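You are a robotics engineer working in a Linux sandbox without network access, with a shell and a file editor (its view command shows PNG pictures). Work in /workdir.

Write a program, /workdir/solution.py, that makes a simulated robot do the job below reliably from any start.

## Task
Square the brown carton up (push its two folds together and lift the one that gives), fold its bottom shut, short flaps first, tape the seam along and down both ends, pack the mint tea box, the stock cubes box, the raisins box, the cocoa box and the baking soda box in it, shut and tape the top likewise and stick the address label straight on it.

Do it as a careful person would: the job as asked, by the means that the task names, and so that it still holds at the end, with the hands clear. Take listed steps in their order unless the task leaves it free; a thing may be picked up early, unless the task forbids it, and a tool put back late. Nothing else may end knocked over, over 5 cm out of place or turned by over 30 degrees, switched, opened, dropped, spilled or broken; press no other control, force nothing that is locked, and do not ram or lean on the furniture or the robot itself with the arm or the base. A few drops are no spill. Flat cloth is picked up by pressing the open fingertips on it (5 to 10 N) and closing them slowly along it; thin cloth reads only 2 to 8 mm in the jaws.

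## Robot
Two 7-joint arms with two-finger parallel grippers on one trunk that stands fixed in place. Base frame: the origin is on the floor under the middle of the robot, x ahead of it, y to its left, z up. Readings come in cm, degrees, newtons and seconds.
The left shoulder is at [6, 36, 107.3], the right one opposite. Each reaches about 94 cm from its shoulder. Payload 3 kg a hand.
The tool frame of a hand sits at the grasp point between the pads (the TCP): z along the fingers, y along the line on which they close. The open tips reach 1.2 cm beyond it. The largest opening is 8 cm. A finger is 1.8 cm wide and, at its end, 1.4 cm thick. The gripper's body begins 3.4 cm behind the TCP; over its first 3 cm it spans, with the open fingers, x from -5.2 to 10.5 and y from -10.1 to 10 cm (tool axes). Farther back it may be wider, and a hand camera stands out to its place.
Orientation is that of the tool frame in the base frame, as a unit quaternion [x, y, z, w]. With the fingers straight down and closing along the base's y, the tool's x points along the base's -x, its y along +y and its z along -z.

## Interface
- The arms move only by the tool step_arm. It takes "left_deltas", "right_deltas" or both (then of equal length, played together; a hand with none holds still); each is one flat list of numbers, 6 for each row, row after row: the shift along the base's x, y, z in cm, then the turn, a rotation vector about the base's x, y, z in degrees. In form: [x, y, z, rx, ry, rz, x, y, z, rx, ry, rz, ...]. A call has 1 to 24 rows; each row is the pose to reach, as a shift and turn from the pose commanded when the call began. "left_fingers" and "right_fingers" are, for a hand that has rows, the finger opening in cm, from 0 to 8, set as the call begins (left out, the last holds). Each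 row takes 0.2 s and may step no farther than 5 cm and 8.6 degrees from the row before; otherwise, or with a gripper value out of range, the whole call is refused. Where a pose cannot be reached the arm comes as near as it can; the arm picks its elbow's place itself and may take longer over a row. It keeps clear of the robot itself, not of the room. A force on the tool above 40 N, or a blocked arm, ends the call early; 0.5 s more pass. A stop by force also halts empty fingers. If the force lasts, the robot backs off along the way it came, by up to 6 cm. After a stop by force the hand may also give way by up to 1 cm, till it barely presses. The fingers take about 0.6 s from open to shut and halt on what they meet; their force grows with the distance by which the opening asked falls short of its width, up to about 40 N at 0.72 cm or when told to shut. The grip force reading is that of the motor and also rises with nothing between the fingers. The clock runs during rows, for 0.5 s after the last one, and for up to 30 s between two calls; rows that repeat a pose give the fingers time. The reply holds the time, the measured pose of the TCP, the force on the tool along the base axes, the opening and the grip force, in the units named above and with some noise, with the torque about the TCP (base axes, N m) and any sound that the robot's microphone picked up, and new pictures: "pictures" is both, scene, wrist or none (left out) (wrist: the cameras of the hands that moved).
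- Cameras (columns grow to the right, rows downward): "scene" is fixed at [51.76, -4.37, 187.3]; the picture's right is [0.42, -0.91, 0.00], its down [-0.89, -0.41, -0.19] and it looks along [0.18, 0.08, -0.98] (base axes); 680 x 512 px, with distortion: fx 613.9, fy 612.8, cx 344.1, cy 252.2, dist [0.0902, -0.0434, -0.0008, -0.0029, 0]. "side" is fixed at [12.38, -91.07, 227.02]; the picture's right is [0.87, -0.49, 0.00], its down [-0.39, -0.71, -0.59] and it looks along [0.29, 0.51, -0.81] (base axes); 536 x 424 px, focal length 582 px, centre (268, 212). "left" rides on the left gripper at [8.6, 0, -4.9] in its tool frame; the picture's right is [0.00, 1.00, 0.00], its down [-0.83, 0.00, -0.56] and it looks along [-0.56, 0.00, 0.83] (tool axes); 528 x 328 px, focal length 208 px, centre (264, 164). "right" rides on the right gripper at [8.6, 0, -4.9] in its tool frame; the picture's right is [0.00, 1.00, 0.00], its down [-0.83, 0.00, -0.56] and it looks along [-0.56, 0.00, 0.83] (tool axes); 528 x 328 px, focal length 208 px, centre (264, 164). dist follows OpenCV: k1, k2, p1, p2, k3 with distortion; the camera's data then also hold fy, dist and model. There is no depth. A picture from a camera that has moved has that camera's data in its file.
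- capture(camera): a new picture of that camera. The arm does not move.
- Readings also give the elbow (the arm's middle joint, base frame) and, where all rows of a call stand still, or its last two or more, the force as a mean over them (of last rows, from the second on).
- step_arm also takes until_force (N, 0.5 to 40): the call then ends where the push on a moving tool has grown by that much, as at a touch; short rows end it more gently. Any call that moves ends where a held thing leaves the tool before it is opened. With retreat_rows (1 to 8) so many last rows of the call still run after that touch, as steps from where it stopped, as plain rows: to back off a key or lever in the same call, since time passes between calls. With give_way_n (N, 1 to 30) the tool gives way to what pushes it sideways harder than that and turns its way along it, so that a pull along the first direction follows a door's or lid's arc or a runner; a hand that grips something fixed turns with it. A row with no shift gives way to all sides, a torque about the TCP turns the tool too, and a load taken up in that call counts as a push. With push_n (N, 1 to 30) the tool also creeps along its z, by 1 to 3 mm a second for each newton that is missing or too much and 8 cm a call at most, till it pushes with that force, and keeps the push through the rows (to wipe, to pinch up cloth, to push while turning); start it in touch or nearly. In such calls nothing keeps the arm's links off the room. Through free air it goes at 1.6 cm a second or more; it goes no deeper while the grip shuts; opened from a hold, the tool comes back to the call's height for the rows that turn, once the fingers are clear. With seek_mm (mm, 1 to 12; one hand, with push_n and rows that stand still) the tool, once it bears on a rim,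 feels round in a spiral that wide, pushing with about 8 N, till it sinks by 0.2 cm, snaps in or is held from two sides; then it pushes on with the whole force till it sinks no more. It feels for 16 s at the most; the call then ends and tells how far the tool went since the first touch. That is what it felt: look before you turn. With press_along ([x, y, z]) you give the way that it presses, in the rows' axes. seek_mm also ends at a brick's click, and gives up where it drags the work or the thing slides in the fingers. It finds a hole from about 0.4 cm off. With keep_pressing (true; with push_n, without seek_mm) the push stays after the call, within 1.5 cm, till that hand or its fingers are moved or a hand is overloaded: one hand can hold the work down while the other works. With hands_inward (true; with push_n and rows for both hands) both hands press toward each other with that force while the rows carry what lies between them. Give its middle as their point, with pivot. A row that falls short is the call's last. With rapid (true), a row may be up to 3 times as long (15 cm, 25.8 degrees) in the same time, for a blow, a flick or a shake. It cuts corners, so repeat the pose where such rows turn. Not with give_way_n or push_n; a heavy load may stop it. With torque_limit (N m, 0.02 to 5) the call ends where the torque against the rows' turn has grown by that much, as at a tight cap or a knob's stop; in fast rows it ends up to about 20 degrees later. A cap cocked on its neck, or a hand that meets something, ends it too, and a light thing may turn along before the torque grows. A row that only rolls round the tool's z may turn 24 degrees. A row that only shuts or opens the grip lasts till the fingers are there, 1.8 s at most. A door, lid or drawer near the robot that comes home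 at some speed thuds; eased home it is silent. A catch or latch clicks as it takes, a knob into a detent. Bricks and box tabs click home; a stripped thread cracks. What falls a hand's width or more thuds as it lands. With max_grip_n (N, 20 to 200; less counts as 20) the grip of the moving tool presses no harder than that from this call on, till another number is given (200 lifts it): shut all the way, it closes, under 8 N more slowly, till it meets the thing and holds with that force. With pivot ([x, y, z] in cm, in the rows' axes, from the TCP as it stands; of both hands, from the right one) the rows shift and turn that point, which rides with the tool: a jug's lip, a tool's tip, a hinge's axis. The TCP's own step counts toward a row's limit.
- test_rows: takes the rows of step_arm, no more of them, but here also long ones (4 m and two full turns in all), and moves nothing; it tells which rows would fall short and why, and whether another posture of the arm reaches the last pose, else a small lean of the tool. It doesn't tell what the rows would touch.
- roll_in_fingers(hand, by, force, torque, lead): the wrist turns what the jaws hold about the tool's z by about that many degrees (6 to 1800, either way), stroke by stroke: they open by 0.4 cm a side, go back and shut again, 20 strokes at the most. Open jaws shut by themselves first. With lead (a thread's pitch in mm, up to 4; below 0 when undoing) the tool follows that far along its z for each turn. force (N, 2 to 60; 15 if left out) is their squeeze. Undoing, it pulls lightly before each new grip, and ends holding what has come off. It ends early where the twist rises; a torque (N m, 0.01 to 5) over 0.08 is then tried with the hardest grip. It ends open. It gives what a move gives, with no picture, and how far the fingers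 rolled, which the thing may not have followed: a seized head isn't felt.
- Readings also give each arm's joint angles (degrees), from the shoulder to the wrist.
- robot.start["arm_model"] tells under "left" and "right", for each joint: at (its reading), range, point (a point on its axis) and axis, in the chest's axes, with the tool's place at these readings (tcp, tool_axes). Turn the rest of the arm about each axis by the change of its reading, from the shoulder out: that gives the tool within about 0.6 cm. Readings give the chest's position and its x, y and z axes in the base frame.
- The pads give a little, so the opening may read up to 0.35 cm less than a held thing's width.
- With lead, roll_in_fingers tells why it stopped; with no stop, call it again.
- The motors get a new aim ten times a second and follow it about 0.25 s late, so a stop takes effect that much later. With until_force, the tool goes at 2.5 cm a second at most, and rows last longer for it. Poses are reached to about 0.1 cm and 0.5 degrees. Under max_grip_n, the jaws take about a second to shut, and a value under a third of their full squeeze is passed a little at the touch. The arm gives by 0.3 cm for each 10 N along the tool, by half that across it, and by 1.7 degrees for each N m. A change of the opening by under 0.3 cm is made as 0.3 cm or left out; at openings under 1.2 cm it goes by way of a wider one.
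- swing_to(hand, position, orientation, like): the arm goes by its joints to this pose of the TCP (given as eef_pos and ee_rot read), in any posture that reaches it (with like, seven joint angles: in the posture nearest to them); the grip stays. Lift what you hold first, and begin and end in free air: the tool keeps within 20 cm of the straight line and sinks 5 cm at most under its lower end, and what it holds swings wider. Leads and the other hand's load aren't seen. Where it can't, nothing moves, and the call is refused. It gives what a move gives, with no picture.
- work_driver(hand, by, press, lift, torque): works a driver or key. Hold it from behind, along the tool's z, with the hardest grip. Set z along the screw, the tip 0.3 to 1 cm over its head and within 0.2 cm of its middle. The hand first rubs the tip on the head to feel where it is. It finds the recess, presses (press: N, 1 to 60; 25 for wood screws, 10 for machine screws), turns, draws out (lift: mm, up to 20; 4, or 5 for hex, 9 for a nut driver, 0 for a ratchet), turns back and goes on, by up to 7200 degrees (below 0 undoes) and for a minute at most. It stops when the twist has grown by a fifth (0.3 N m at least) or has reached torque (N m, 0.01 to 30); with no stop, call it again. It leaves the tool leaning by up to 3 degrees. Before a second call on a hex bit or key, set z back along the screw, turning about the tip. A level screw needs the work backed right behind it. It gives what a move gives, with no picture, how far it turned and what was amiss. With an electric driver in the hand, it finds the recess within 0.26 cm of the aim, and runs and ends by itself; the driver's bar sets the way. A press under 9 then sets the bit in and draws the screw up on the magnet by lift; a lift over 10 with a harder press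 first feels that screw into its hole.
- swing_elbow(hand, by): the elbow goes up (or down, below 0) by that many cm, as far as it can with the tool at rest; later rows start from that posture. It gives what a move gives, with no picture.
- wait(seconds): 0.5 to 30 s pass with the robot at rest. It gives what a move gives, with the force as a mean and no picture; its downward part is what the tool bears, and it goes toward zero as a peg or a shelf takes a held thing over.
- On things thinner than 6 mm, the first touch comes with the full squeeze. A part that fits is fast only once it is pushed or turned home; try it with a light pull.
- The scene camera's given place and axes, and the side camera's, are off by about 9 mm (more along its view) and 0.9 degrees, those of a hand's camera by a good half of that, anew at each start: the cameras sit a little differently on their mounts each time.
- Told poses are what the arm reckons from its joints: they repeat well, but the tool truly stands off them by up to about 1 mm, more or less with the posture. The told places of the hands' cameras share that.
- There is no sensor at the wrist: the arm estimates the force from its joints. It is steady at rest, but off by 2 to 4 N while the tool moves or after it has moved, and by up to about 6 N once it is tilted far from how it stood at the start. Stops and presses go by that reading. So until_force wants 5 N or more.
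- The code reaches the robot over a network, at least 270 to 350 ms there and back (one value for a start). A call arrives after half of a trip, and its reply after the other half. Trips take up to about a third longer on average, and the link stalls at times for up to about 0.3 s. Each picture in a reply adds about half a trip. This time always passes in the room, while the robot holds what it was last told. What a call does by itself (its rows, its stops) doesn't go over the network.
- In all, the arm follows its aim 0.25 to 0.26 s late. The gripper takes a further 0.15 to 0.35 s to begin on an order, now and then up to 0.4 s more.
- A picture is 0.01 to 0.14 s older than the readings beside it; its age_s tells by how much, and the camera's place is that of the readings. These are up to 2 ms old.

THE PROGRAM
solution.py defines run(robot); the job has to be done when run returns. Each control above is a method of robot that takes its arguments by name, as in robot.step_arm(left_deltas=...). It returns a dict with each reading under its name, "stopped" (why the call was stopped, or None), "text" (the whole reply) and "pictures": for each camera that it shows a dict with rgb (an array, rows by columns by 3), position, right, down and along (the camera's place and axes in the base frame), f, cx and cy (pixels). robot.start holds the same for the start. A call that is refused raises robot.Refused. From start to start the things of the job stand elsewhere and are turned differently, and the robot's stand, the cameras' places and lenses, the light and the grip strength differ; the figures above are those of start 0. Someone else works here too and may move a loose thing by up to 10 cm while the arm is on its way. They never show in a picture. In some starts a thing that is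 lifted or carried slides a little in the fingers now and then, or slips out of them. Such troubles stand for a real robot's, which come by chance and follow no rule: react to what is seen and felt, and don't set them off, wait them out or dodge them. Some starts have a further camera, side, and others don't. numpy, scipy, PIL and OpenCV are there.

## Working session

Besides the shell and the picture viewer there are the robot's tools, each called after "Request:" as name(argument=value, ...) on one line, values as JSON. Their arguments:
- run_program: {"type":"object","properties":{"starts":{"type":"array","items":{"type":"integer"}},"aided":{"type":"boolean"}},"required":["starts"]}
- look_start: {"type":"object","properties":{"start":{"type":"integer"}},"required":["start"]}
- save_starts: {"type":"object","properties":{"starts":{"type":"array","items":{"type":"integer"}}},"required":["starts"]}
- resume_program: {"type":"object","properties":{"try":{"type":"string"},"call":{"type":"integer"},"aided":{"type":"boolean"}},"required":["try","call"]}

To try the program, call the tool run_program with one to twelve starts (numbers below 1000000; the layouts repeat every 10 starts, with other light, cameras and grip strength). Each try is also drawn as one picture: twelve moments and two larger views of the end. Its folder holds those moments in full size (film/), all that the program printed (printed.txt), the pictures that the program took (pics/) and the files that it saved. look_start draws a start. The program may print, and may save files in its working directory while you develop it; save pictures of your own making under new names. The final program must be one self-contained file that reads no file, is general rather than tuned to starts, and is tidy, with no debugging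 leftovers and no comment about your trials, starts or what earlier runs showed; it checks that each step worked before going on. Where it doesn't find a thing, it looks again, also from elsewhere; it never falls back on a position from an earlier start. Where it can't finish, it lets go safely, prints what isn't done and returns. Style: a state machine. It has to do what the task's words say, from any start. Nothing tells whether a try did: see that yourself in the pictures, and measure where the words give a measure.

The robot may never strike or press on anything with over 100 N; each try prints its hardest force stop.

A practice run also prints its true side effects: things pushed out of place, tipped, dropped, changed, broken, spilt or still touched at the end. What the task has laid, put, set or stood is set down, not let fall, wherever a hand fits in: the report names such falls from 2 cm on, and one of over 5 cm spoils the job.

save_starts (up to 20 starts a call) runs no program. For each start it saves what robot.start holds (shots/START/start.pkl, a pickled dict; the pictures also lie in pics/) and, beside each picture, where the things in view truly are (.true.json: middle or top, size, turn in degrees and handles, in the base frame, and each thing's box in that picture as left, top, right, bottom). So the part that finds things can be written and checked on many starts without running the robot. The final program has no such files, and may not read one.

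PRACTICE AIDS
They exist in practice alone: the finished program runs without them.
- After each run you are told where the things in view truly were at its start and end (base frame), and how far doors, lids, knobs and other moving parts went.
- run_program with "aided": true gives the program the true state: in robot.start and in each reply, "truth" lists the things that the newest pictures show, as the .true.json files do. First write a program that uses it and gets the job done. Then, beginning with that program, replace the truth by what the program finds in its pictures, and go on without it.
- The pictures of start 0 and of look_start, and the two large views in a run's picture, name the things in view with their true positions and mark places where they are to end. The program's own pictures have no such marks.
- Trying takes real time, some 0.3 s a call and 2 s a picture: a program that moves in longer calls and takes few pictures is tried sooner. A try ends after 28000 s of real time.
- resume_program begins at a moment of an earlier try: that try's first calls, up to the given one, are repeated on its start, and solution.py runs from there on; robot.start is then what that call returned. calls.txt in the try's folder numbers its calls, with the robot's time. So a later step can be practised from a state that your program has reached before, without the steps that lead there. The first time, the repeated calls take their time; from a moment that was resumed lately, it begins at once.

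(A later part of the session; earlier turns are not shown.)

```bash
cd /workdir; sed -n 760,1070p src/e_job.py; cat dev/hook.py
```

```text
            return self.take_gun
        if not (self.tip_gun() if abs(T[2, 1]) > 0.55 else self.hang_gun()):
            self.drag_gun()
        return self.find_gun

    def take_gun(self):
        """Takes the tape gun deep in the fingers, after sliding it out from beside the label's feeder if need be."""
        self.bring_carton_back()
        self.park()
        self.look_at_gun()
        if self.gun_home is None:
            self.gun_home = self.gun.numbers.copy()
        for _ in range(2):
            free = self.free_place(self.gun.numbers)
            if not np.array_equal(free, self.gun.numbers):
                self.slide_gun(free)
                self.look_at_gun()
        self.grip_gun(GUN_GRASP)
        self.slid = None
        expect(self.follow_gun(), "the gun lies askew in the fingers")
        self.arms.shift(["right"], Z * 2.5, step=1)
        return self.return_gun if self.taped else self.start_tape

    def start_tape(self):
        """Holds the carton shut with the left hand and presses the tape's end on the far wall."""
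        waiting = shifted(self.gun_pose(END + 4, -TAIL, 0), -18 * self.carton.pose()[:3, 1])
        self.travel({"right": waiting}, step=3, degrees=6, like=TAPING_POSTURE)
        self.arms.lift_elbow("right")
        expect(self.follow_gun(), "the gun has slid in the fingers")
        expect(self.carton_in_place(), "the carton has been moved")
        self.roll((END + 4, -TAIL, 0), step=3)
        self.travel({"left": self.holding("near", 7)}, opening=4)
        self.hold_carton(("near", -0.5), step=1, hold=2)
        self.follow_carton()
        expect(self.follow_gun(), "the gun has slid in the fingers")
        self.arms.sounds.clear()
        self.roll((END + 1.75, -TAIL, 0), step=1, hold=2)
        for far in (END - 0.7, END - 1.3):
            self.roll((far, -TAIL, 0), step=0.3, hold=2)
            if "rip" in self.arms.sounds:
                self.roll((far - 0.6, 0, 0), step=0.6, hold=2)
                return self.tape_seam
        self.roll((END + 4, -TAIL, 0), step=2)
        raise Trouble("the tape does not stick")

    def tape_seam(self):
        """Rolls the tape over the far edge, feels for the top and runs along the seam, while the left hand makes way."""
        self.roll((END + 0.6, 1, 3), (END + 0.2, 2.0, 6), (END - 1, 2.2, 8), step=0.6, degrees=3, hold=2)
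        self.follow_gun()
        expect(self.arms.touch("right", self.gun_pose(END - 1, -0.5, 8), step=0.1, force=6), "the roller does not meet the carton")
        held, top = self.held["right"], ROLLER_RADIUS - PRESS
        held.grasp = shifted(held.grasp, X * (self.gun_pose(END - 1, ROLLER_RADIUS, 8) - self.arms.aim["right"])[2, 3])
        self.roll((END - 1, top, 8), (END - 7, top, 8), step=0.6, hold=2)
        self.hold_carton(("near", 4), ("near", 4, 18), ("beside", 5, 12), ("beside", 2))
        self.arms.lift_elbow("left")
        self.hold_carton(("beside", -0.8), step=0.7, hold=2)
        self.follow_gun()
        self.roll((END - 7, top, 8), (END - 12, top, 0), (0.3 - END, top, 0), step=0.8, degrees=2, hold=2)
        return self.end_tape

    def end_tape(self):
        """Rolls the tape down the near wall and cuts it by tilting the gun."""
        self.roll((-END - 0.8, 1.6, 15), (-END - 2, 0.9, 40), (-END - 2.3, -0.9, 80), step=3, degrees=6)
        self.hold_carton(("beside", 1.5), ("middle", 1.5), ("middle", 0.4), ("middle", -0.7), step=1.5, hold=1)
        self.follow_carton()
        self.follow_gun()
        self.roll((-END - 0.45, -0.9, 80), (0.1 - END, -TAIL, 80), step=0.4, hold=1)
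        self.arms.sounds.clear()
        for tilt in (35, 25, 15):
            if "snap" not in self.arms.sounds:
                self.follow_gun()
                self.roll((-END - 0.1, -TAIL, 58), (-END - 0.2, -TAIL, tilt), step=3, degrees=6, hold=1)
        self.roll((-END - (3 if "snap" in self.arms.sounds else 11), -TAIL, 35), step=2)
        self.hold_carton(("middle", 5), ("middle", 8, 22), step=3.5)
        self.carton.numbers[4:], self.taped = 90, True
        return self.return_gun

    def return_gun(self):
        """Lays the gun back where it was found."""
        self.gun.numbers = self.free_place(self.gun_home)
        self.set_down("right", self.gun.pose() @ self.held["right"].grasp)
        if not np.array_equal(self.gun.numbers, self.gun_home):
            self.slide_gun(self.gun_home)
        self.gun_home, self.taped = None, False
        return self.check_tape

    def check_tape(self):
        """Looks at the seam and at both ends, and has them taped again where tape is missing."""
        views = self.look_at_carton(flaps=(15, 0.1, 15, 0.1))
        expect(min(self.carton.numbers[[4, 6]]) > 72, "the long flaps are not shut")
        self.carton.numbers[4:] = 90
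        for hand, other, flap in (("left", "right", 3), ("right", "left", 1)):
            out = -inward_of(flap)
            poses = (self.carton.pose() @ pose(Z * (TOP + 8) + out * (END + 1), leaning(flap, lean, out)) for lean in range(0, -41, -5))
            self.park(other)
            self.travel({hand: self.arms.first_reached(hand, poses)}, opening=8)
            views.append(self.view(hand))
        expect(not bare_places(self.carton, views), "tape is missing")
        self.done("tape its top" if self.carton.height == UPRIGHT else "tape its bottom")
        return self.take_label if self.carton.height == UPRIGHT else self.turn_over

    def turn_over(self):
        """Holds the carton between both hands, lifts it and rolls it over its ends."""
        self.bring_carton_back()
        self.take_carton()
        frame = self.flat_frame()
        lifts = [(0, 2), (20, 5), *[(turned, 7.5) for turned in range(45, 136, 15)], (150, 7), (165, 5), (180, 2)]
        self.arms.move(ways_of(frame, [on_long_walls(turned, 0.4, lift) for turned, lift in lifts]), step=2, degrees=5, hold=2)
        self.arms.move(goals_of(frame, on_long_walls(180, 0.4, 0)), step=0.5, hold=2)
        self.arms.move(goals_of(frame, on_long_walls(180, -4, 0.1)), step=1.5)
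        self.carton = Carton([*self.carton.numbers[:3], 180 - self.carton.numbers[3], 0, 0, 0, 0], UPRIGHT)
        self.look_at_carton()
        return self.spread_flaps

    def spread_flaps(self):
        """Bends the top flaps outward, so that the hand fits in with a box."""
        def stance(flaps, angle, back=0.0):
            hands = {}
            for hand, flap in zip(("right", "left"), flaps):
                point, normal = flap_contact(flap, angle, 5.3, face=-1)
                aside = turn(X, -12 * (flap == 3))
                leans = (aside @ leaning(flap, lean, -X if flap % 2 else -inward_of(flap)) for lean in range(20, -41, -5))
                hands[hand] = self.arms.first_reached(hand, (self.carton.pose() @ tip_on(R, point + back * normal, normal) for R in leans))
            return hands

        for flaps, last in (((0, 2), -86), ((1, 3), -42)):
            first = max(*self.carton.numbers[4:][list(flaps)], 0)
            self.approach_carton(lambda: {hand: shifted(T, Z * 6) for hand, T in stance(flaps, first, 2).items()}, opening=0)
            self.arms.move(stance(flaps, first, 2), step=2)
            self.arms.move(ways_of(np.eye(4), [stance(flaps, angle) for angle in np.linspace(first, last, 8)]), step=1.5, degrees=5)
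            self.arms.wait(4)
            self.arms.move(ways_of(np.eye(4), [stance(flaps, 0.7 * last), stance(flaps, 0.45 * last, 1)]), step=1.5, degrees=5)
            self.carton.numbers[4:][list(flaps)] = 0.58 * last
        self.look_at_carton(flaps=(12,) * 4)
        expect(np.all(self.carton.numbers[4:] < (-30, -6, -30, -6)), "the flaps do not stay open")
        self.park("right")
        return self.pack

    def pack(self):
        """Puts the next box on one of two stacks in the carton's middle, where the short flaps pass them."""
        box = self.boxes[0]
        self.at_hand, (grasp, opening) = 0, next(iter(self.easiest_grasps(box, True)), (None, None))
        if grasp is None:
            around = [apply(box.pose(), centred(24, 24, 4))]
            expect(self.move_aside(box, []) or self.drag_box(box)
                   or any(self.move_aside(other, around) for other in self.boxes[1:] if clearance(other.solids(), around) < 1),
                   f"the {box.name} box cannot be reached")
            return self.pack
        if not self.pick(box, grasp, opening):
            return self.pack
        side = STACKS[box.name]
        own, other = (sum(packed.size[2] for packed in self.packed if STACKS[packed.name] == stack) for stack in (side, -side))
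        over, wall = max(own, other) + 0.8, (WIDE - box.size[0]) / 2 + 0.25

        def place(out, height):
            yaw = 90 * side * np.sign(grasp[0, 0])
            return self.carton.pose() @ level(0, side * out, yaw, CARD - TOP + height + box.size[2] / 2) @ grasp

        self.carton.spread[3:] = 1, 4, 4, 4, 4
        self.look_for(self.carton, [self.view("scene")], ["right"])
        self.approach_carton(lambda: {"left": place(2.8, 15)}, step=3.5, degrees=7)
        expect(self.holds("left"), f"the {box.name} box has left the fingers")
        self.arms.move({"left": place(2.8, over)}, step=2)
        self.arms.move({"left": place(wall, over)}, step=0.4)
        self.arms.move({"left": place(wall, own + 0.8)}, step=1, hold=1)
        self.arms.touch("left", place(wall, own - 1.5), step=0.2, force=6)
        expect(gap(self.arms.at("left"), place(wall, own))[0] < 1, f"the {box.name} box does not go into its place")
        self.let_go("left")
        self.arms.move({"left": [place(wall, own + 2), place(2.8, own + 6), place(2.8, 14)]}, step=2)
        self.packed.append(self.boxes.pop(0))
        if self.boxes:
            return self.pack
        self.done("pack the boxes")
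        self.look_at_carton()
        return self.fold_short_flaps

    def find_box(self):
        """Finds the box that was last at hand wherever and however it has come to lie, and lays it flat on the table."""
        self.park()
        box = self.boxes[self.at_hand] = FallenBox(self.boxes[self.at_hand])
        views = [self.view("scene")]
        self.look_for(box, views, ["left"], radius=35)
        for station in ((170, 55, 26), (110, 50, 26)):
            views += self.views_from(box.pose()[:3, 3], {"left": station})
        self.look_for(box, views, ["left"], radius=6)
        T = box.pose()
        if abs(T[2, 2]) < 0.96 or box.numbers[5] > 1.5:
            self.park()
            expect(self.lay_flat(box), f"the fallen {box.name} box cannot be reached")
            return self.find_box
        self.boxes[self.at_hand] = Box(box.name, [*T[:2, 3], yaw_of(T)])
        return self.pack if self.carton.height else self.make_room

    def take_label(self):
        """Pinches the end of the label that stands out from its feeder and peels it off."""
        def pinch(past, height):
            return self.label.pose() @ on_label(past, height, PINCH_PITCH)

        self.park()
        self.arms.grip("right", 3)
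        self.arms.swing("right", self.label.pose() @ on_label(-2, 14), PEELING_POSTURE)
        self.arms.move({"right": pinch(-2, 6)}, step=2)
        before = self.view("right")
        self.look_for(self.label, [before], ["right"])
        if gap(self.arms.aim["right"], pinch(-2, 6))[0] > 1.5:
            return self.take_label
        self.arms.move({"right": [pinch(-2, 3), pinch(-1.5, 1.0), pinch(-0.5, 0.1), pinch(1.9, 0.1)]}, step=1)
        self.arms.grip("right", 1.4)
        self.arms.move({"right": pinch(1.9, 0.8)})
        self.arms.grip("right", 0)
        self.arms.move({"right": [pinch(1.9, 2), pinch(1.9, 5)]}, step=0.5)
        self.arms.move({"right": self.label.pose() @ on_label(-2, 14)}, step=1)
        expect(whiteness(self.label, self.view("right")) < 0.6 * whiteness(self.label, before), "the label is still on its feeder")
        self.arms.move({"right": self.label.pose() @ on_label(-4, 23, 80)})
        self.park("right")
        return self.lay_label

    def lay_label(self):
        """Sets the label's far end on the carton, rolls the rest down and lets go."""
        self.arms.swing("right", self.carton.pose() @ LABEL_PLACE @ on_label(1.8, 20), LAYING_POSTURE)
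        self.approach_carton(lambda: {"right": self.carton.pose() @ LABEL_PLACE @ on_label(1.8, 12)})
        place = self.carton.pose() @ LABEL_PLACE
        self.arms.move({"right": [place @ on_label(*at) for at in ((4.5, 8), (4.3, 6.5), (3.2, 5), (2.6, 3.5), (2.2, 2.2))]}, step=0.5, hold=2)
        self.arms.grip("right", 2)
        self.arms.move({"right": place @ on_label(-3, 2.8)}, step=0.5)
        self.arms.move({"right": place @ on_label(-8, 8)}, step=2)
        return self.press_label

    def press_label(self):
        """Finds the label on the carton and presses it on from end to end."""
        views = self.look_at_carton(flaps=(0.1,) * 4)
        place = self.carton.pose() @ LABEL_PLACE
        label = Label([*place[:2, 3], yaw_of(place)], place[2, 3])
        expect(locate(label, views, 8, []), "the label is not on the carton")

        def touch(x, height):
            return label.pose() @ pose((x, 0, TIP + height), DOWN)

        self.travel({"right": touch(5, 2)}, opening=3)
        for x in np.linspace(5, -5, 7):
            self.arms.move({"right": [touch(x, 1), touch(x, 0.2), touch(x, -0.5)]}, step=0.8, hold=3)
            self.arms.move({"right": touch(x, 1)}, step=0.8)
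        expect(abs(wrap(label.numbers[2] - yaw_of(place))) < 8, "the label is not straight")
        self.done("stick the label on")
        return None

    def recover(self):
        """Clears the hands, looks at how the carton stands now and picks the state to go on with."""
        state = self.interrupted
        if state in (self.tape_seam, self.end_tape) and "right" in self.held and self.holds("right"):
            self.arms.attempt({"right": shifted(self.arms.at("right"), Z * 12)}, step=2)
        self.clear_hands()
        if state in (self.survey, self.make_room, self.pack, self.find_box):
            return state if self.at_hand is None else self.find_box
        self.look_at_carton(corner=12, flaps=(20,) * 4)
        if not self.carton.height:
            return self.stand_up if abs(self.carton.numbers[3] - 90) < 15 else self.make_room
        if self.gun_home is not None:
            return self.find_gun
        if state in (self.fold_long_flaps, self.take_gun, self.check_tape):
            shut = self.carton.numbers[[4, 6]]
            return self.take_gun if min(shut) > 40 else self.fold_long_flaps if max(shut) > 20 else self.fold_short_flaps
        return state

    # The machine

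    def done(self, step):
        self.steps = [other for other in self.steps if other != step]

    def clear_hands(self):
        """Puts back what the hands hold and takes them away from the work."""
        self.arms.aim = {hand: self.arms.at(hand) for hand in HANDS}
        for hand in [hand for hand in self.held if not self.holds(hand)]:
            self.let_go(hand)
        for hand, held in list(self.held.items()):
            self.park(*(other for other in HANDS if other != hand))
            self.set_down(hand, held.thing.pose() @ held.grasp)
        self.park()

    def stand_down(self):
        """Ends with the hands empty and clear; what cannot be put back is lowered where it is."""
        for _ in range(TRIES):
            try:
                return self.clear_hands()
            except Trouble:
                for hand in list(self.held):
                    T = self.arms.at(hand)
                    self.arms.attempt({hand: pose((*T[:2, 3], TABLE), T[:3, :3])}, step=0.5, until_force=7)
                    self.arms.attempt({hand: self.arms.aim[hand]}, opening=self.held.pop(hand).opening, hold=3)
                    self.arms.load[hand] = []
        print("The hands are not clear of the work.")

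    def run(self, state=None):
        state, troubles, visits = state or self.survey, collections.Counter(), collections.Counter()
        while state and visits[state] < VISITS:
            visits[state] += 1
            try:
                state = state()
            except Trouble as trouble:
                print(f"{state.__name__}: {trouble}")
                self.interrupted = self.interrupted if state == self.recover else state
                troubles[self.interrupted, len(self.steps), len(self.packed)] += 1
                state = self.recover if max(troubles.values()) < TRIES else None
        self.stand_down()
        print(f"Not done: {'; '.join(self.steps)}" if self.steps else "The carton is packed, taped and labelled.")


def run(robot):
    Job(robot).run()

# ---- development only
import sys, pickle, base64, time, traceback, zlib
np.set_printoptions(precision=1, suppress=True, linewidth=200)
class Proxy:
    def __init__(self, robot, calls=0):
        self.r, self.calls, self.start, self.Refused, self.truth = robot, calls, robot.start, robot.Refused, {}
        self.log = open("log.txt", "w")
    def __getattr__(self, name):
        f = getattr(self.r, name)
        def g(**kw):
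            try: out = f(**kw)
            except self.Refused as e:
                self.calls += 1; self.log.write(f"#{self.calls} {name} REFUSED {e}\n"); self.calls -= 1
                if "broke the call" in str(e): raise Halt
                raise
            self.calls += 1
            for t in out.get("truth", []) or []: self.truth[t["name"]] = t
            s = f"#{self.calls} {name} " + " ".join(f"{k}={v}" for k, v in kw.items() if "deltas" not in k and k not in ("position", "orientation", "like"))
            if name != "capture":
                s += f" t={out['clock']}"
                for h in HANDS:
                    if h + "_deltas" in kw or kw.get("hand") == h or name == "wait":
                        s += f" |{h[0]} n={len(kw.get(h + '_deltas', [])) // 6} p={np.array(out[h+'_eef_pos'])} F={np.array(out[h+'_wrist_force'])} M={np.round(out[h+'_moment'],2).tolist()} o={out[h+'_opening']} q={np.round(out[h+'_joint angles']).astype(int).tolist()}"
                s += " " + " ; ".join(l[:200] for l in out["text"].split("\n") if l and not l.startswith(("clock", "left_", "right_", "chest", "left joints", "right joints")))
            self.log.write(s + "\n"); self.log.flush()
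            return out
        return g
_view = Job.view
def view(self, camera):
    P = self.arms.robot
    picture = P.capture(camera=camera)["pictures"][camera]
    solids = self.arms.solids(forearms=camera == "scene")
    pickle.dump(dict(picture=picture, camera=camera, solids=solids, lens=self.lenses[camera].copy(), truth=dict(P.truth), job=frozen(self)), open(f"view_{P.calls:03d}.pkl", "wb"))
    return View(picture, self.lenses[camera], solids)
Job.view = view
_fit = fit
def fit(shape, guess, spread, views, *a, **k):
    out = _fit(shape, guess, spread, views, *a, **k)
    if PROXY: PROXY.log.write(f"    fit {getattr(getattr(shape, '__self__', None), 'name', '?')} {len(views)} views {np.array(guess)} -> {out[0]} {out[1]:.2f}\n")
    return out
def frozen(o):
    if isinstance(o, (Job, Thing, Arms, Kinematics)):
        return ("obj", type(o).__name__, {k: frozen(v) for k, v in o.__dict__.items() if k not in ("robot", "reply")})
    if callable(o): return None
    if isinstance(o, Held): return ("held2", o.thing.name, (o.grasp, o.width, o.opening))
    if isinstance(o, list): return [frozen(v) for v in o]
    if isinstance(o, dict): return {k: frozen(v) for k, v in o.items()}
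    return o
def thawed(o):
    if isinstance(o, tuple) and len(o) == 3 and isinstance(o[0], str) and o[0] == "obj":
        t = object.__new__(globals()[o[1]]); t.__dict__.update({k: thawed(v) for k, v in o[2].items()}); return t
    if isinstance(o, list): return [thawed(v) for v in o]
    if isinstance(o, dict): return {k: thawed(v) for k, v in o.items()}
    return o
PROXY = None
class Halt(BaseException): pass
def watch(name):
    method = getattr(Job, name)
    def state(self):
        P = self.arms.robot
        pickle.dump((name, P.calls, frozen(self)), open(f"state_{P.calls:03d}_{name}.pkl", "wb"))
        if name in STOP and P.calls > FIRST: raise Halt
        P.log.write(f"== {name}\n"); t0 = time.process_time()
        try:
            return method(self)
        except Trouble as e:
            P.log.write(f"!! {e}\n"); raise
        finally:
            flaps = {"".join(w[0] for w in n.split()[2:]): round(t["now"]) for n, t in P.truth.items() if "now" in t and "carton" in n}
            P.log.write(f"   carton {self.carton.numbers} {flaps} cpu {time.process_time() - t0:.1f}\n")
    state.__name__, state.__doc__ = name, method.__doc__
    setattr(Job, name, state)
for _name in STATES_: watch(_name)
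def run(robot):
    global PROXY, FIRST
    if RESUME:
        name, FIRST, job = pickle.loads(zlib.decompress(base64.b64decode(RESUME)))
        PROXY = Proxy(robot, FIRST); job = thawed(job)
        job.arms.robot, job.arms.reply = PROXY, robot.start
        if "clock" not in robot.start: job.arms.reply = robot.wait(seconds=0.5); PROXY.calls += 1
        job.held = {h: Held(next(t for t in job.things() if t.name == v[1]), *v[2]) for h, v in job.__dict__.get("held", {}).items()}
        for h, v in job.held.items():
            if abs(v.grasp[2, 3]) > 40: v.grasp = np.linalg.inv(v.thing.pose()) @ v.grasp
        name = START or {"tape": "start_tape"}.get(name, name)
        PROXY.start = dict(job.arms.reply, arm_model=MODEL); fresh = Job(PROXY)
        job.arms.kinematics = fresh.arms.kinematics
        for a, b in [(job, fresh), (job.arms, fresh.arms), (job.gun, fresh.gun), (job.label, fresh.label), (job.carton, fresh.carton)] + [(box, Box(box.name, box.numbers)) for box in job.boxes + job.packed]:
            for k, v in b.__dict__.items(): a.__dict__.setdefault(k, v)
    else:
        PROXY = Proxy(robot); job, name, FIRST = Job(PROXY), "survey", 0
    try:
        exec(PATCH, globals() | dict(job=job))
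        job.run(getattr(job, name))
    except Halt: print("halted")
    except Exception: print(' < '.join(f'{f.name}:{f.line[:60]}' for f in traceback.extract_tb(sys.exc_info()[2])[::-1][:5]), repr(sys.exc_info()[1]))
```

```bash
cd /workdir; cat src/c_arms.py
```

```text
# -------------------------------------------------------------------------------------------------------------- arms

HANDS = ("left", "right")
SIDES = {"left": 1, "right": -1}
CAMERA = pose([8.6, 0, -4.9], axes([-0.5636, 0, 0.826], Y))
LIGHTEST, HARDEST = 20, 200
POSTURES = [[0, 15, 0, 110, 0, 35, roll] for roll in (-45, 60, -150)]


class Trouble(Exception):
    """A step did not work out."""


def expect(condition, complaint):
    if not condition:
        raise Trouble(complaint)


def view_pose(target, azimuth, elevation, away):
    """The hand's pose from which its camera looks at the target."""
    out = turn(Z, azimuth) @ turn(Y, -elevation) @ X
    return pose(target + away * out, axes(-out, np.cross(out, Z))) @ np.linalg.inv(CAMERA)


class Kinematics:
    """One arm's forward and inverse kinematics, from the robot's own description."""

    def __init__(self, model, chest):
        self.zero = np.radians(model["at"])
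        self.low, self.high = (np.radians(model["range"]) + np.radians([3, -3])).T
        self.rolls = np.array(model["range"][6]) + (8, -8)
        self.low[[3, 6]], self.high[[1, 6]] = (np.radians(36), -np.inf), (np.radians(88), np.inf)
        self.points = apply(chest, model["point"])
        self.axes = np.array([unit(chest[:3, :3] @ axis) for axis in model["axis"]])
        self.tool = chest @ pose(model["tcp"], axes(model["tool_axes"][2], np.array(model["tool_axes"][0])))

    def chain(self, q):
        R, p = np.eye(3), np.zeros(3)
        points, directions = np.empty((7, 3)), np.empty((7, 3))
        for k in range(7):
            points[k], directions[k] = R @ self.points[k] + p, R @ self.axes[k]
            R = R @ cv2.Rodrigues(self.axes[k] * (q[k] - self.zero[k]))[0]
            p = points[k] - R @ self.points[k]
        return pose(p, R) @ self.tool, points, directions

    def solve(self, T, seed):
        """Joint angles near the seed that reach T, or None."""
        q = np.radians(seed)
        for _ in range(40):
            q = np.clip(q, self.low, self.high)
            now, points, directions = self.chain(q)
            error = np.r_[(T[:3, 3] - now[:3, 3]) / 30, cv2.Rodrigues(T[:3, :3] @ now[:3, :3].T)[0][:, 0]]
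            if np.linalg.norm(error) < 2e-3:
                return np.degrees(q) if self.rolls[0] < np.degrees(q[6]) < self.rolls[1] else None
            J = np.vstack([np.cross(directions, now[:3, 3] - points).T / 30, directions.T])
            for _ in range(2):
                step = J.T @ np.linalg.solve(J @ J.T + 1e-3 * np.eye(6), error)
                J[:, ((q <= self.low) & (step < 0)) | ((q >= self.high) & (step > 0))] = 0
            q = q + step * min(1, 0.4 / max(np.abs(step).max(), 1e-9))
        return None

    def follow(self, way, q):
        """The joint angles after a way through these poses, or None."""
        for T in way:
            before, q = q, self.solve(T, q)
            if q is None or np.abs(q - before).max() > 70:
                return None
        return q

    def posture(self, T):
        return next((q for q in (self.solve(T, seed) for seed in POSTURES) if q is not None), None)


class Arms:
    """Moves both arms by absolute poses and keeps their last readings."""

    def __init__(self, robot):
        self.robot, self.reply = robot, robot.start
        chest = pose(self.reply["chest position"], np.array(self.reply["chest axes"]).T)
        self.kinematics = {hand: Kinematics(self.reply["arm_model"][hand], chest) for hand in HANDS}
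        self.aim = {hand: self.at(hand) for hand in HANDS}
        self.load = {hand: [] for hand in HANDS}
        self.sounds, self.force = [], dict.fromkeys(HANDS, HARDEST)

    def read(self, hand, what):
        return np.array(self.reply[f"{hand}_{what}"], float)

    def at(self, hand):
        return pose(self.read(hand, "eef_pos"), Rotation.from_quat(self.read(hand, "ee_rot")).as_matrix())

    def reaches(self, hand, *poses):
        return all(self.kinematics[hand].posture(T) is not None for T in poses)

    def strain(self, hand, T):
        """How far the wrist is from an easy bend and roll with the hand at a pose that it reaches."""
        *_, bend, roll = self.kinematics[hand].posture(T)
        return max(25 - bend, 0) + max(abs(roll + 45) - 115, 0)

    def forearm(self, hand, T):
        """The room that the forearm is likely to take up with the hand at a pose that it reaches."""
        _, joints, directions = self.kinematics[hand].chain(np.radians(self.kinematics[hand].posture(T)))
        bulge = joints[5] - 7.5 * SIDES[hand] * directions[5]
        return np.vstack([centred(10, 10, 10) + point for point in (joints[3], joints[5], bulge)])

    def first_reached(self, hand, poses):
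        """The first of the poses that the hand reaches with room to spare."""
        T = next((T for T in poses if self.reaches(hand, T, shifted(T, HOVER * Z + X))), None)
        expect(T is not None, f"the {hand} arm does not reach that far")
        return T

    def solids(self, forearms):
        solids = []
        for hand in HANDS:
            solids += self.room(hand, self.at(hand))
            if forearms:
                joint = block((-7, 7), (-7, 7), (-5, 5))
                solids.append(np.vstack([joint + self.read(hand, "elbow"), joint + apply(self.at(hand), -22 * Z)]))
        return solids

    def call(self, control, **arguments):
        """Runs a control and returns why it ended early, if it did."""
        try:
            self.reply = getattr(self.robot, control)(**arguments)
        except self.robot.Refused as refusal:
            return f"refused: {refusal}"
        self.sounds += re.findall(r"\w+", " ".join(re.findall(r"heard:(.*)", self.reply["text"])))
        return self.reply["stopped"] or ("out of reach" if "out of reach" in self.reply["text"] else None)

    def wait(self, seconds):
        self.call("wait", seconds=seconds)

    def lift_elbow(self, hand):
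        self.move({hand: self.aim[hand]})
        if self.call("swing_elbow", hand=hand, by=25):
            self.aim[hand] = self.at(hand)

    def rows(self, ways, step, degrees):
        """The hands' ways cut into short steps, each hand reaching its n-th pose when the other does."""
        ways = {hand: [self.aim[hand], *np.reshape(way, (-1, 4, 4))] for hand, way in ways.items()}
        rows = []
        for k in range(max(map(len, ways.values())) - 1):
            legs = {hand: (way[min(k, len(way) - 1)], way[min(k + 1, len(way) - 1)]) for hand, way in ways.items()}
            count = int(np.ceil(max(np.max(np.divide(gap(*leg), (step, degrees))) for leg in legs.values()) - 1e-3))
            rows += [{hand: blend(*leg, (n + 1) / count) for hand, leg in legs.items()} for n in range(count)]
        return rows or [{hand: way[-1] for hand, way in ways.items()}]

    def apart(self, ways):
        """Whether the hands and their loads keep clear of each other on these ways."""
        return all(clearance(*(self.room(hand, row.get(hand, self.aim[hand])) for hand in HANDS)) > 1
                   for row in self.rows(ways, step=5, degrees=15))

    def clears(self, hand, way, obstacles):
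        """Whether the hand and its load keep clear of the obstacles from the first pose of this way to the last."""
        return all(clearance(self.room(hand, blend(A, B, share)), obstacles) > 1.2
                   for A, B in zip(way, way[1:]) for share in (0, 1 / 3, 2 / 3, 1))

    def room(self, hand, T):
        return [apply(T, solid) for solid in hand_solids(float(self.read(hand, "opening"))) + self.load[hand]]

    def attempt(self, ways, step=4.5, degrees=8.0, hold=0, opening=None, **options):
        """Takes the hands through their poses and holds the last; returns why that ended early, if it did."""
        rows = self.rows(ways, step, degrees)
        rows += rows[-1:] * hold
        for first in range(0, len(rows), 24):
            part = rows[first:first + 24]
            for hand, aim in ((hand, self.aim[hand]) for hand in ways):
                options[f"{hand}_deltas"] = [float(number) for row in part for number in (
                    *(row[hand][:3, 3] - aim[:3, 3]), *rotvec(row[hand][:3, :3] @ aim[:3, :3].T))]
                if opening is not None:
                    options[f"{hand}_fingers"] = float(opening[hand] if isinstance(opening, dict) else opening)
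            stop = self.call("step_arm", **options)
            self.aim.update({hand: self.at(hand) for hand in HANDS} if stop else part[-1])
            if stop:
                return stop
        return None

    def move(self, ways, **options):
        stop = self.attempt(ways, **options)
        expect(not stop, f"a move ended early: {stop}")

    def touch(self, hand, goal, step, force):
        """Goes straight toward the goal until the push on the hand grows by this force; returns whether it did."""
        start = self.aim[hand]
        stop = self.attempt({hand: goal}, step=step, until_force=force)
        expect(not stop or "as was asked" in stop, f"a move ended early: {stop}")
        if stop:
            way, gone = (T[:3, 3] - start[:3, 3] for T in (goal, self.at(hand)))
            self.aim[hand] = blend(start, goal, gone @ way / (way @ way))
        return bool(stop)

    def shift(self, hands, by, **options):
        self.move({hand: shifted(self.aim[hand], by) for hand in hands}, **options)

    def grip(self, hand, opening, force=HARDEST):
        limit, self.force[hand] = {} if force == self.force[hand] else {"max_grip_n": force}, force
        stop = self.attempt({hand: self.aim[hand]}, opening=opening, hold=3 if force == HARDEST else 9, **limit)
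        expect(not stop or "left the tool" in stop, f"a grip ended early: {stop}")

    def raised(self, hand, T, floor):
        lowest = np.vstack(self.room(hand, T))[:, 2].min()
        return shifted(T, Z * max(floor - lowest, 0))

    def route(self, hand, goal, floor, like):
        """A way to the goal that stays above the floor's height and that the arm can follow, or None."""
        start = self.aim[hand]
        tilt = np.cross(start[:3, 2], goal[:3, 2]) + 1e-9 * X
        lean = np.degrees(np.arctan2(np.linalg.norm(tilt), start[:3, 2] @ goal[:3, 2]))
        roll = rotvec((turn(tilt, lean) @ start[:3, :3]).T @ goal[:3, :3])[2]
        for by in (roll, roll - 360 * np.sign(roll)):
            shares = np.linspace(0, 1, 2 + int(max(np.hypot(by, lean) / 23, gap(start, goal)[0] / 13)))
            way = [self.raised(hand, pose(blend(start, goal, s)[:3, 3], turn(tilt, s * lean) @ start[:3, :3] @ turn(Z, s * by)), floor)
                   for s in shares] + [goal]
            end = self.kinematics[hand].follow(way, self.read(hand, "joint angles"))
            if end is not None and (like is None or np.abs(end - like)[4:].max() < 100):
                return way
        return None

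    def travel(self, goals, floor, opening=None, like=None, **options):
        """Takes hands up over the floor's height, across and down to their goals: together, or else one at a time."""
        like = {hand: None for hand in goals} | (like or {})
        for hand in HANDS:
            if np.max(np.divide(gap(self.aim[hand], self.at(hand)), (0.35, 2))) > 1:
                self.aim[hand] = self.at(hand)
        ways = {hand: self.route(hand, goal, floor, like[hand]) for hand, goal in goals.items()}
        if all(ways.values()) and self.apart(ways) and self.follow(ways, opening=opening, **options):
            return
        up = {hand: self.raised(hand, self.aim[hand], floor) for hand in HANDS}
        self.follow({hand: [T, shifted(T, SIDES[hand] * Y * max(32 - SIDES[hand] * T[1, 3], 0))] for hand, T in up.items()}, **options)
        for hand, goal in goals.items():
            way = self.route(hand, goal, floor, like[hand])
            if not (way and self.follow({hand: way}, opening=opening, **options)):
                self.follow({hand: self.raised(hand, self.aim[hand], floor + 5)}, opening=opening, **options)
                above = [self.raised(hand, shifted(goal, SIDES[hand] * Y * aside), floor + 5) for aside in (8, 0)]
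                self.swing(hand, next((T for T in above if self.reaches(hand, T)), self.raised(hand, goal, floor)), like[hand])
                self.move({hand: [self.raised(hand, goal, floor), goal]}, **options)

    def follow(self, ways, **options):
        """Whether the hands got through their ways; only the arms' own limits may keep them from it."""
        stop = self.attempt(ways, **options)
        expect(not stop or re.search("reach|near", stop), f"a move ended early: {stop}")
        return not stop

    def swing(self, hand, goal, like):
        like = self.kinematics[hand].posture(goal) if like is None else like
        expect(like is not None, f"the {hand} arm does not reach that far")
        stop = self.call("swing_to", hand=hand, position=goal[:3, 3].tolist(), like=[float(angle) for angle in like],
                         orientation=Rotation.from_matrix(goal[:3, :3]).as_quat().tolist())
        self.aim[hand] = self.at(hand) if stop else goal
        expect(not stop, f"a swing ended early: {stop}")
```

```bash
cd /workdir; dev/build.py quiet; df -h /workdir | tail -1; du -sh runs
```

```text
/dev/vda        252G  5.9G   76G   8% /
4.3G	runs
```

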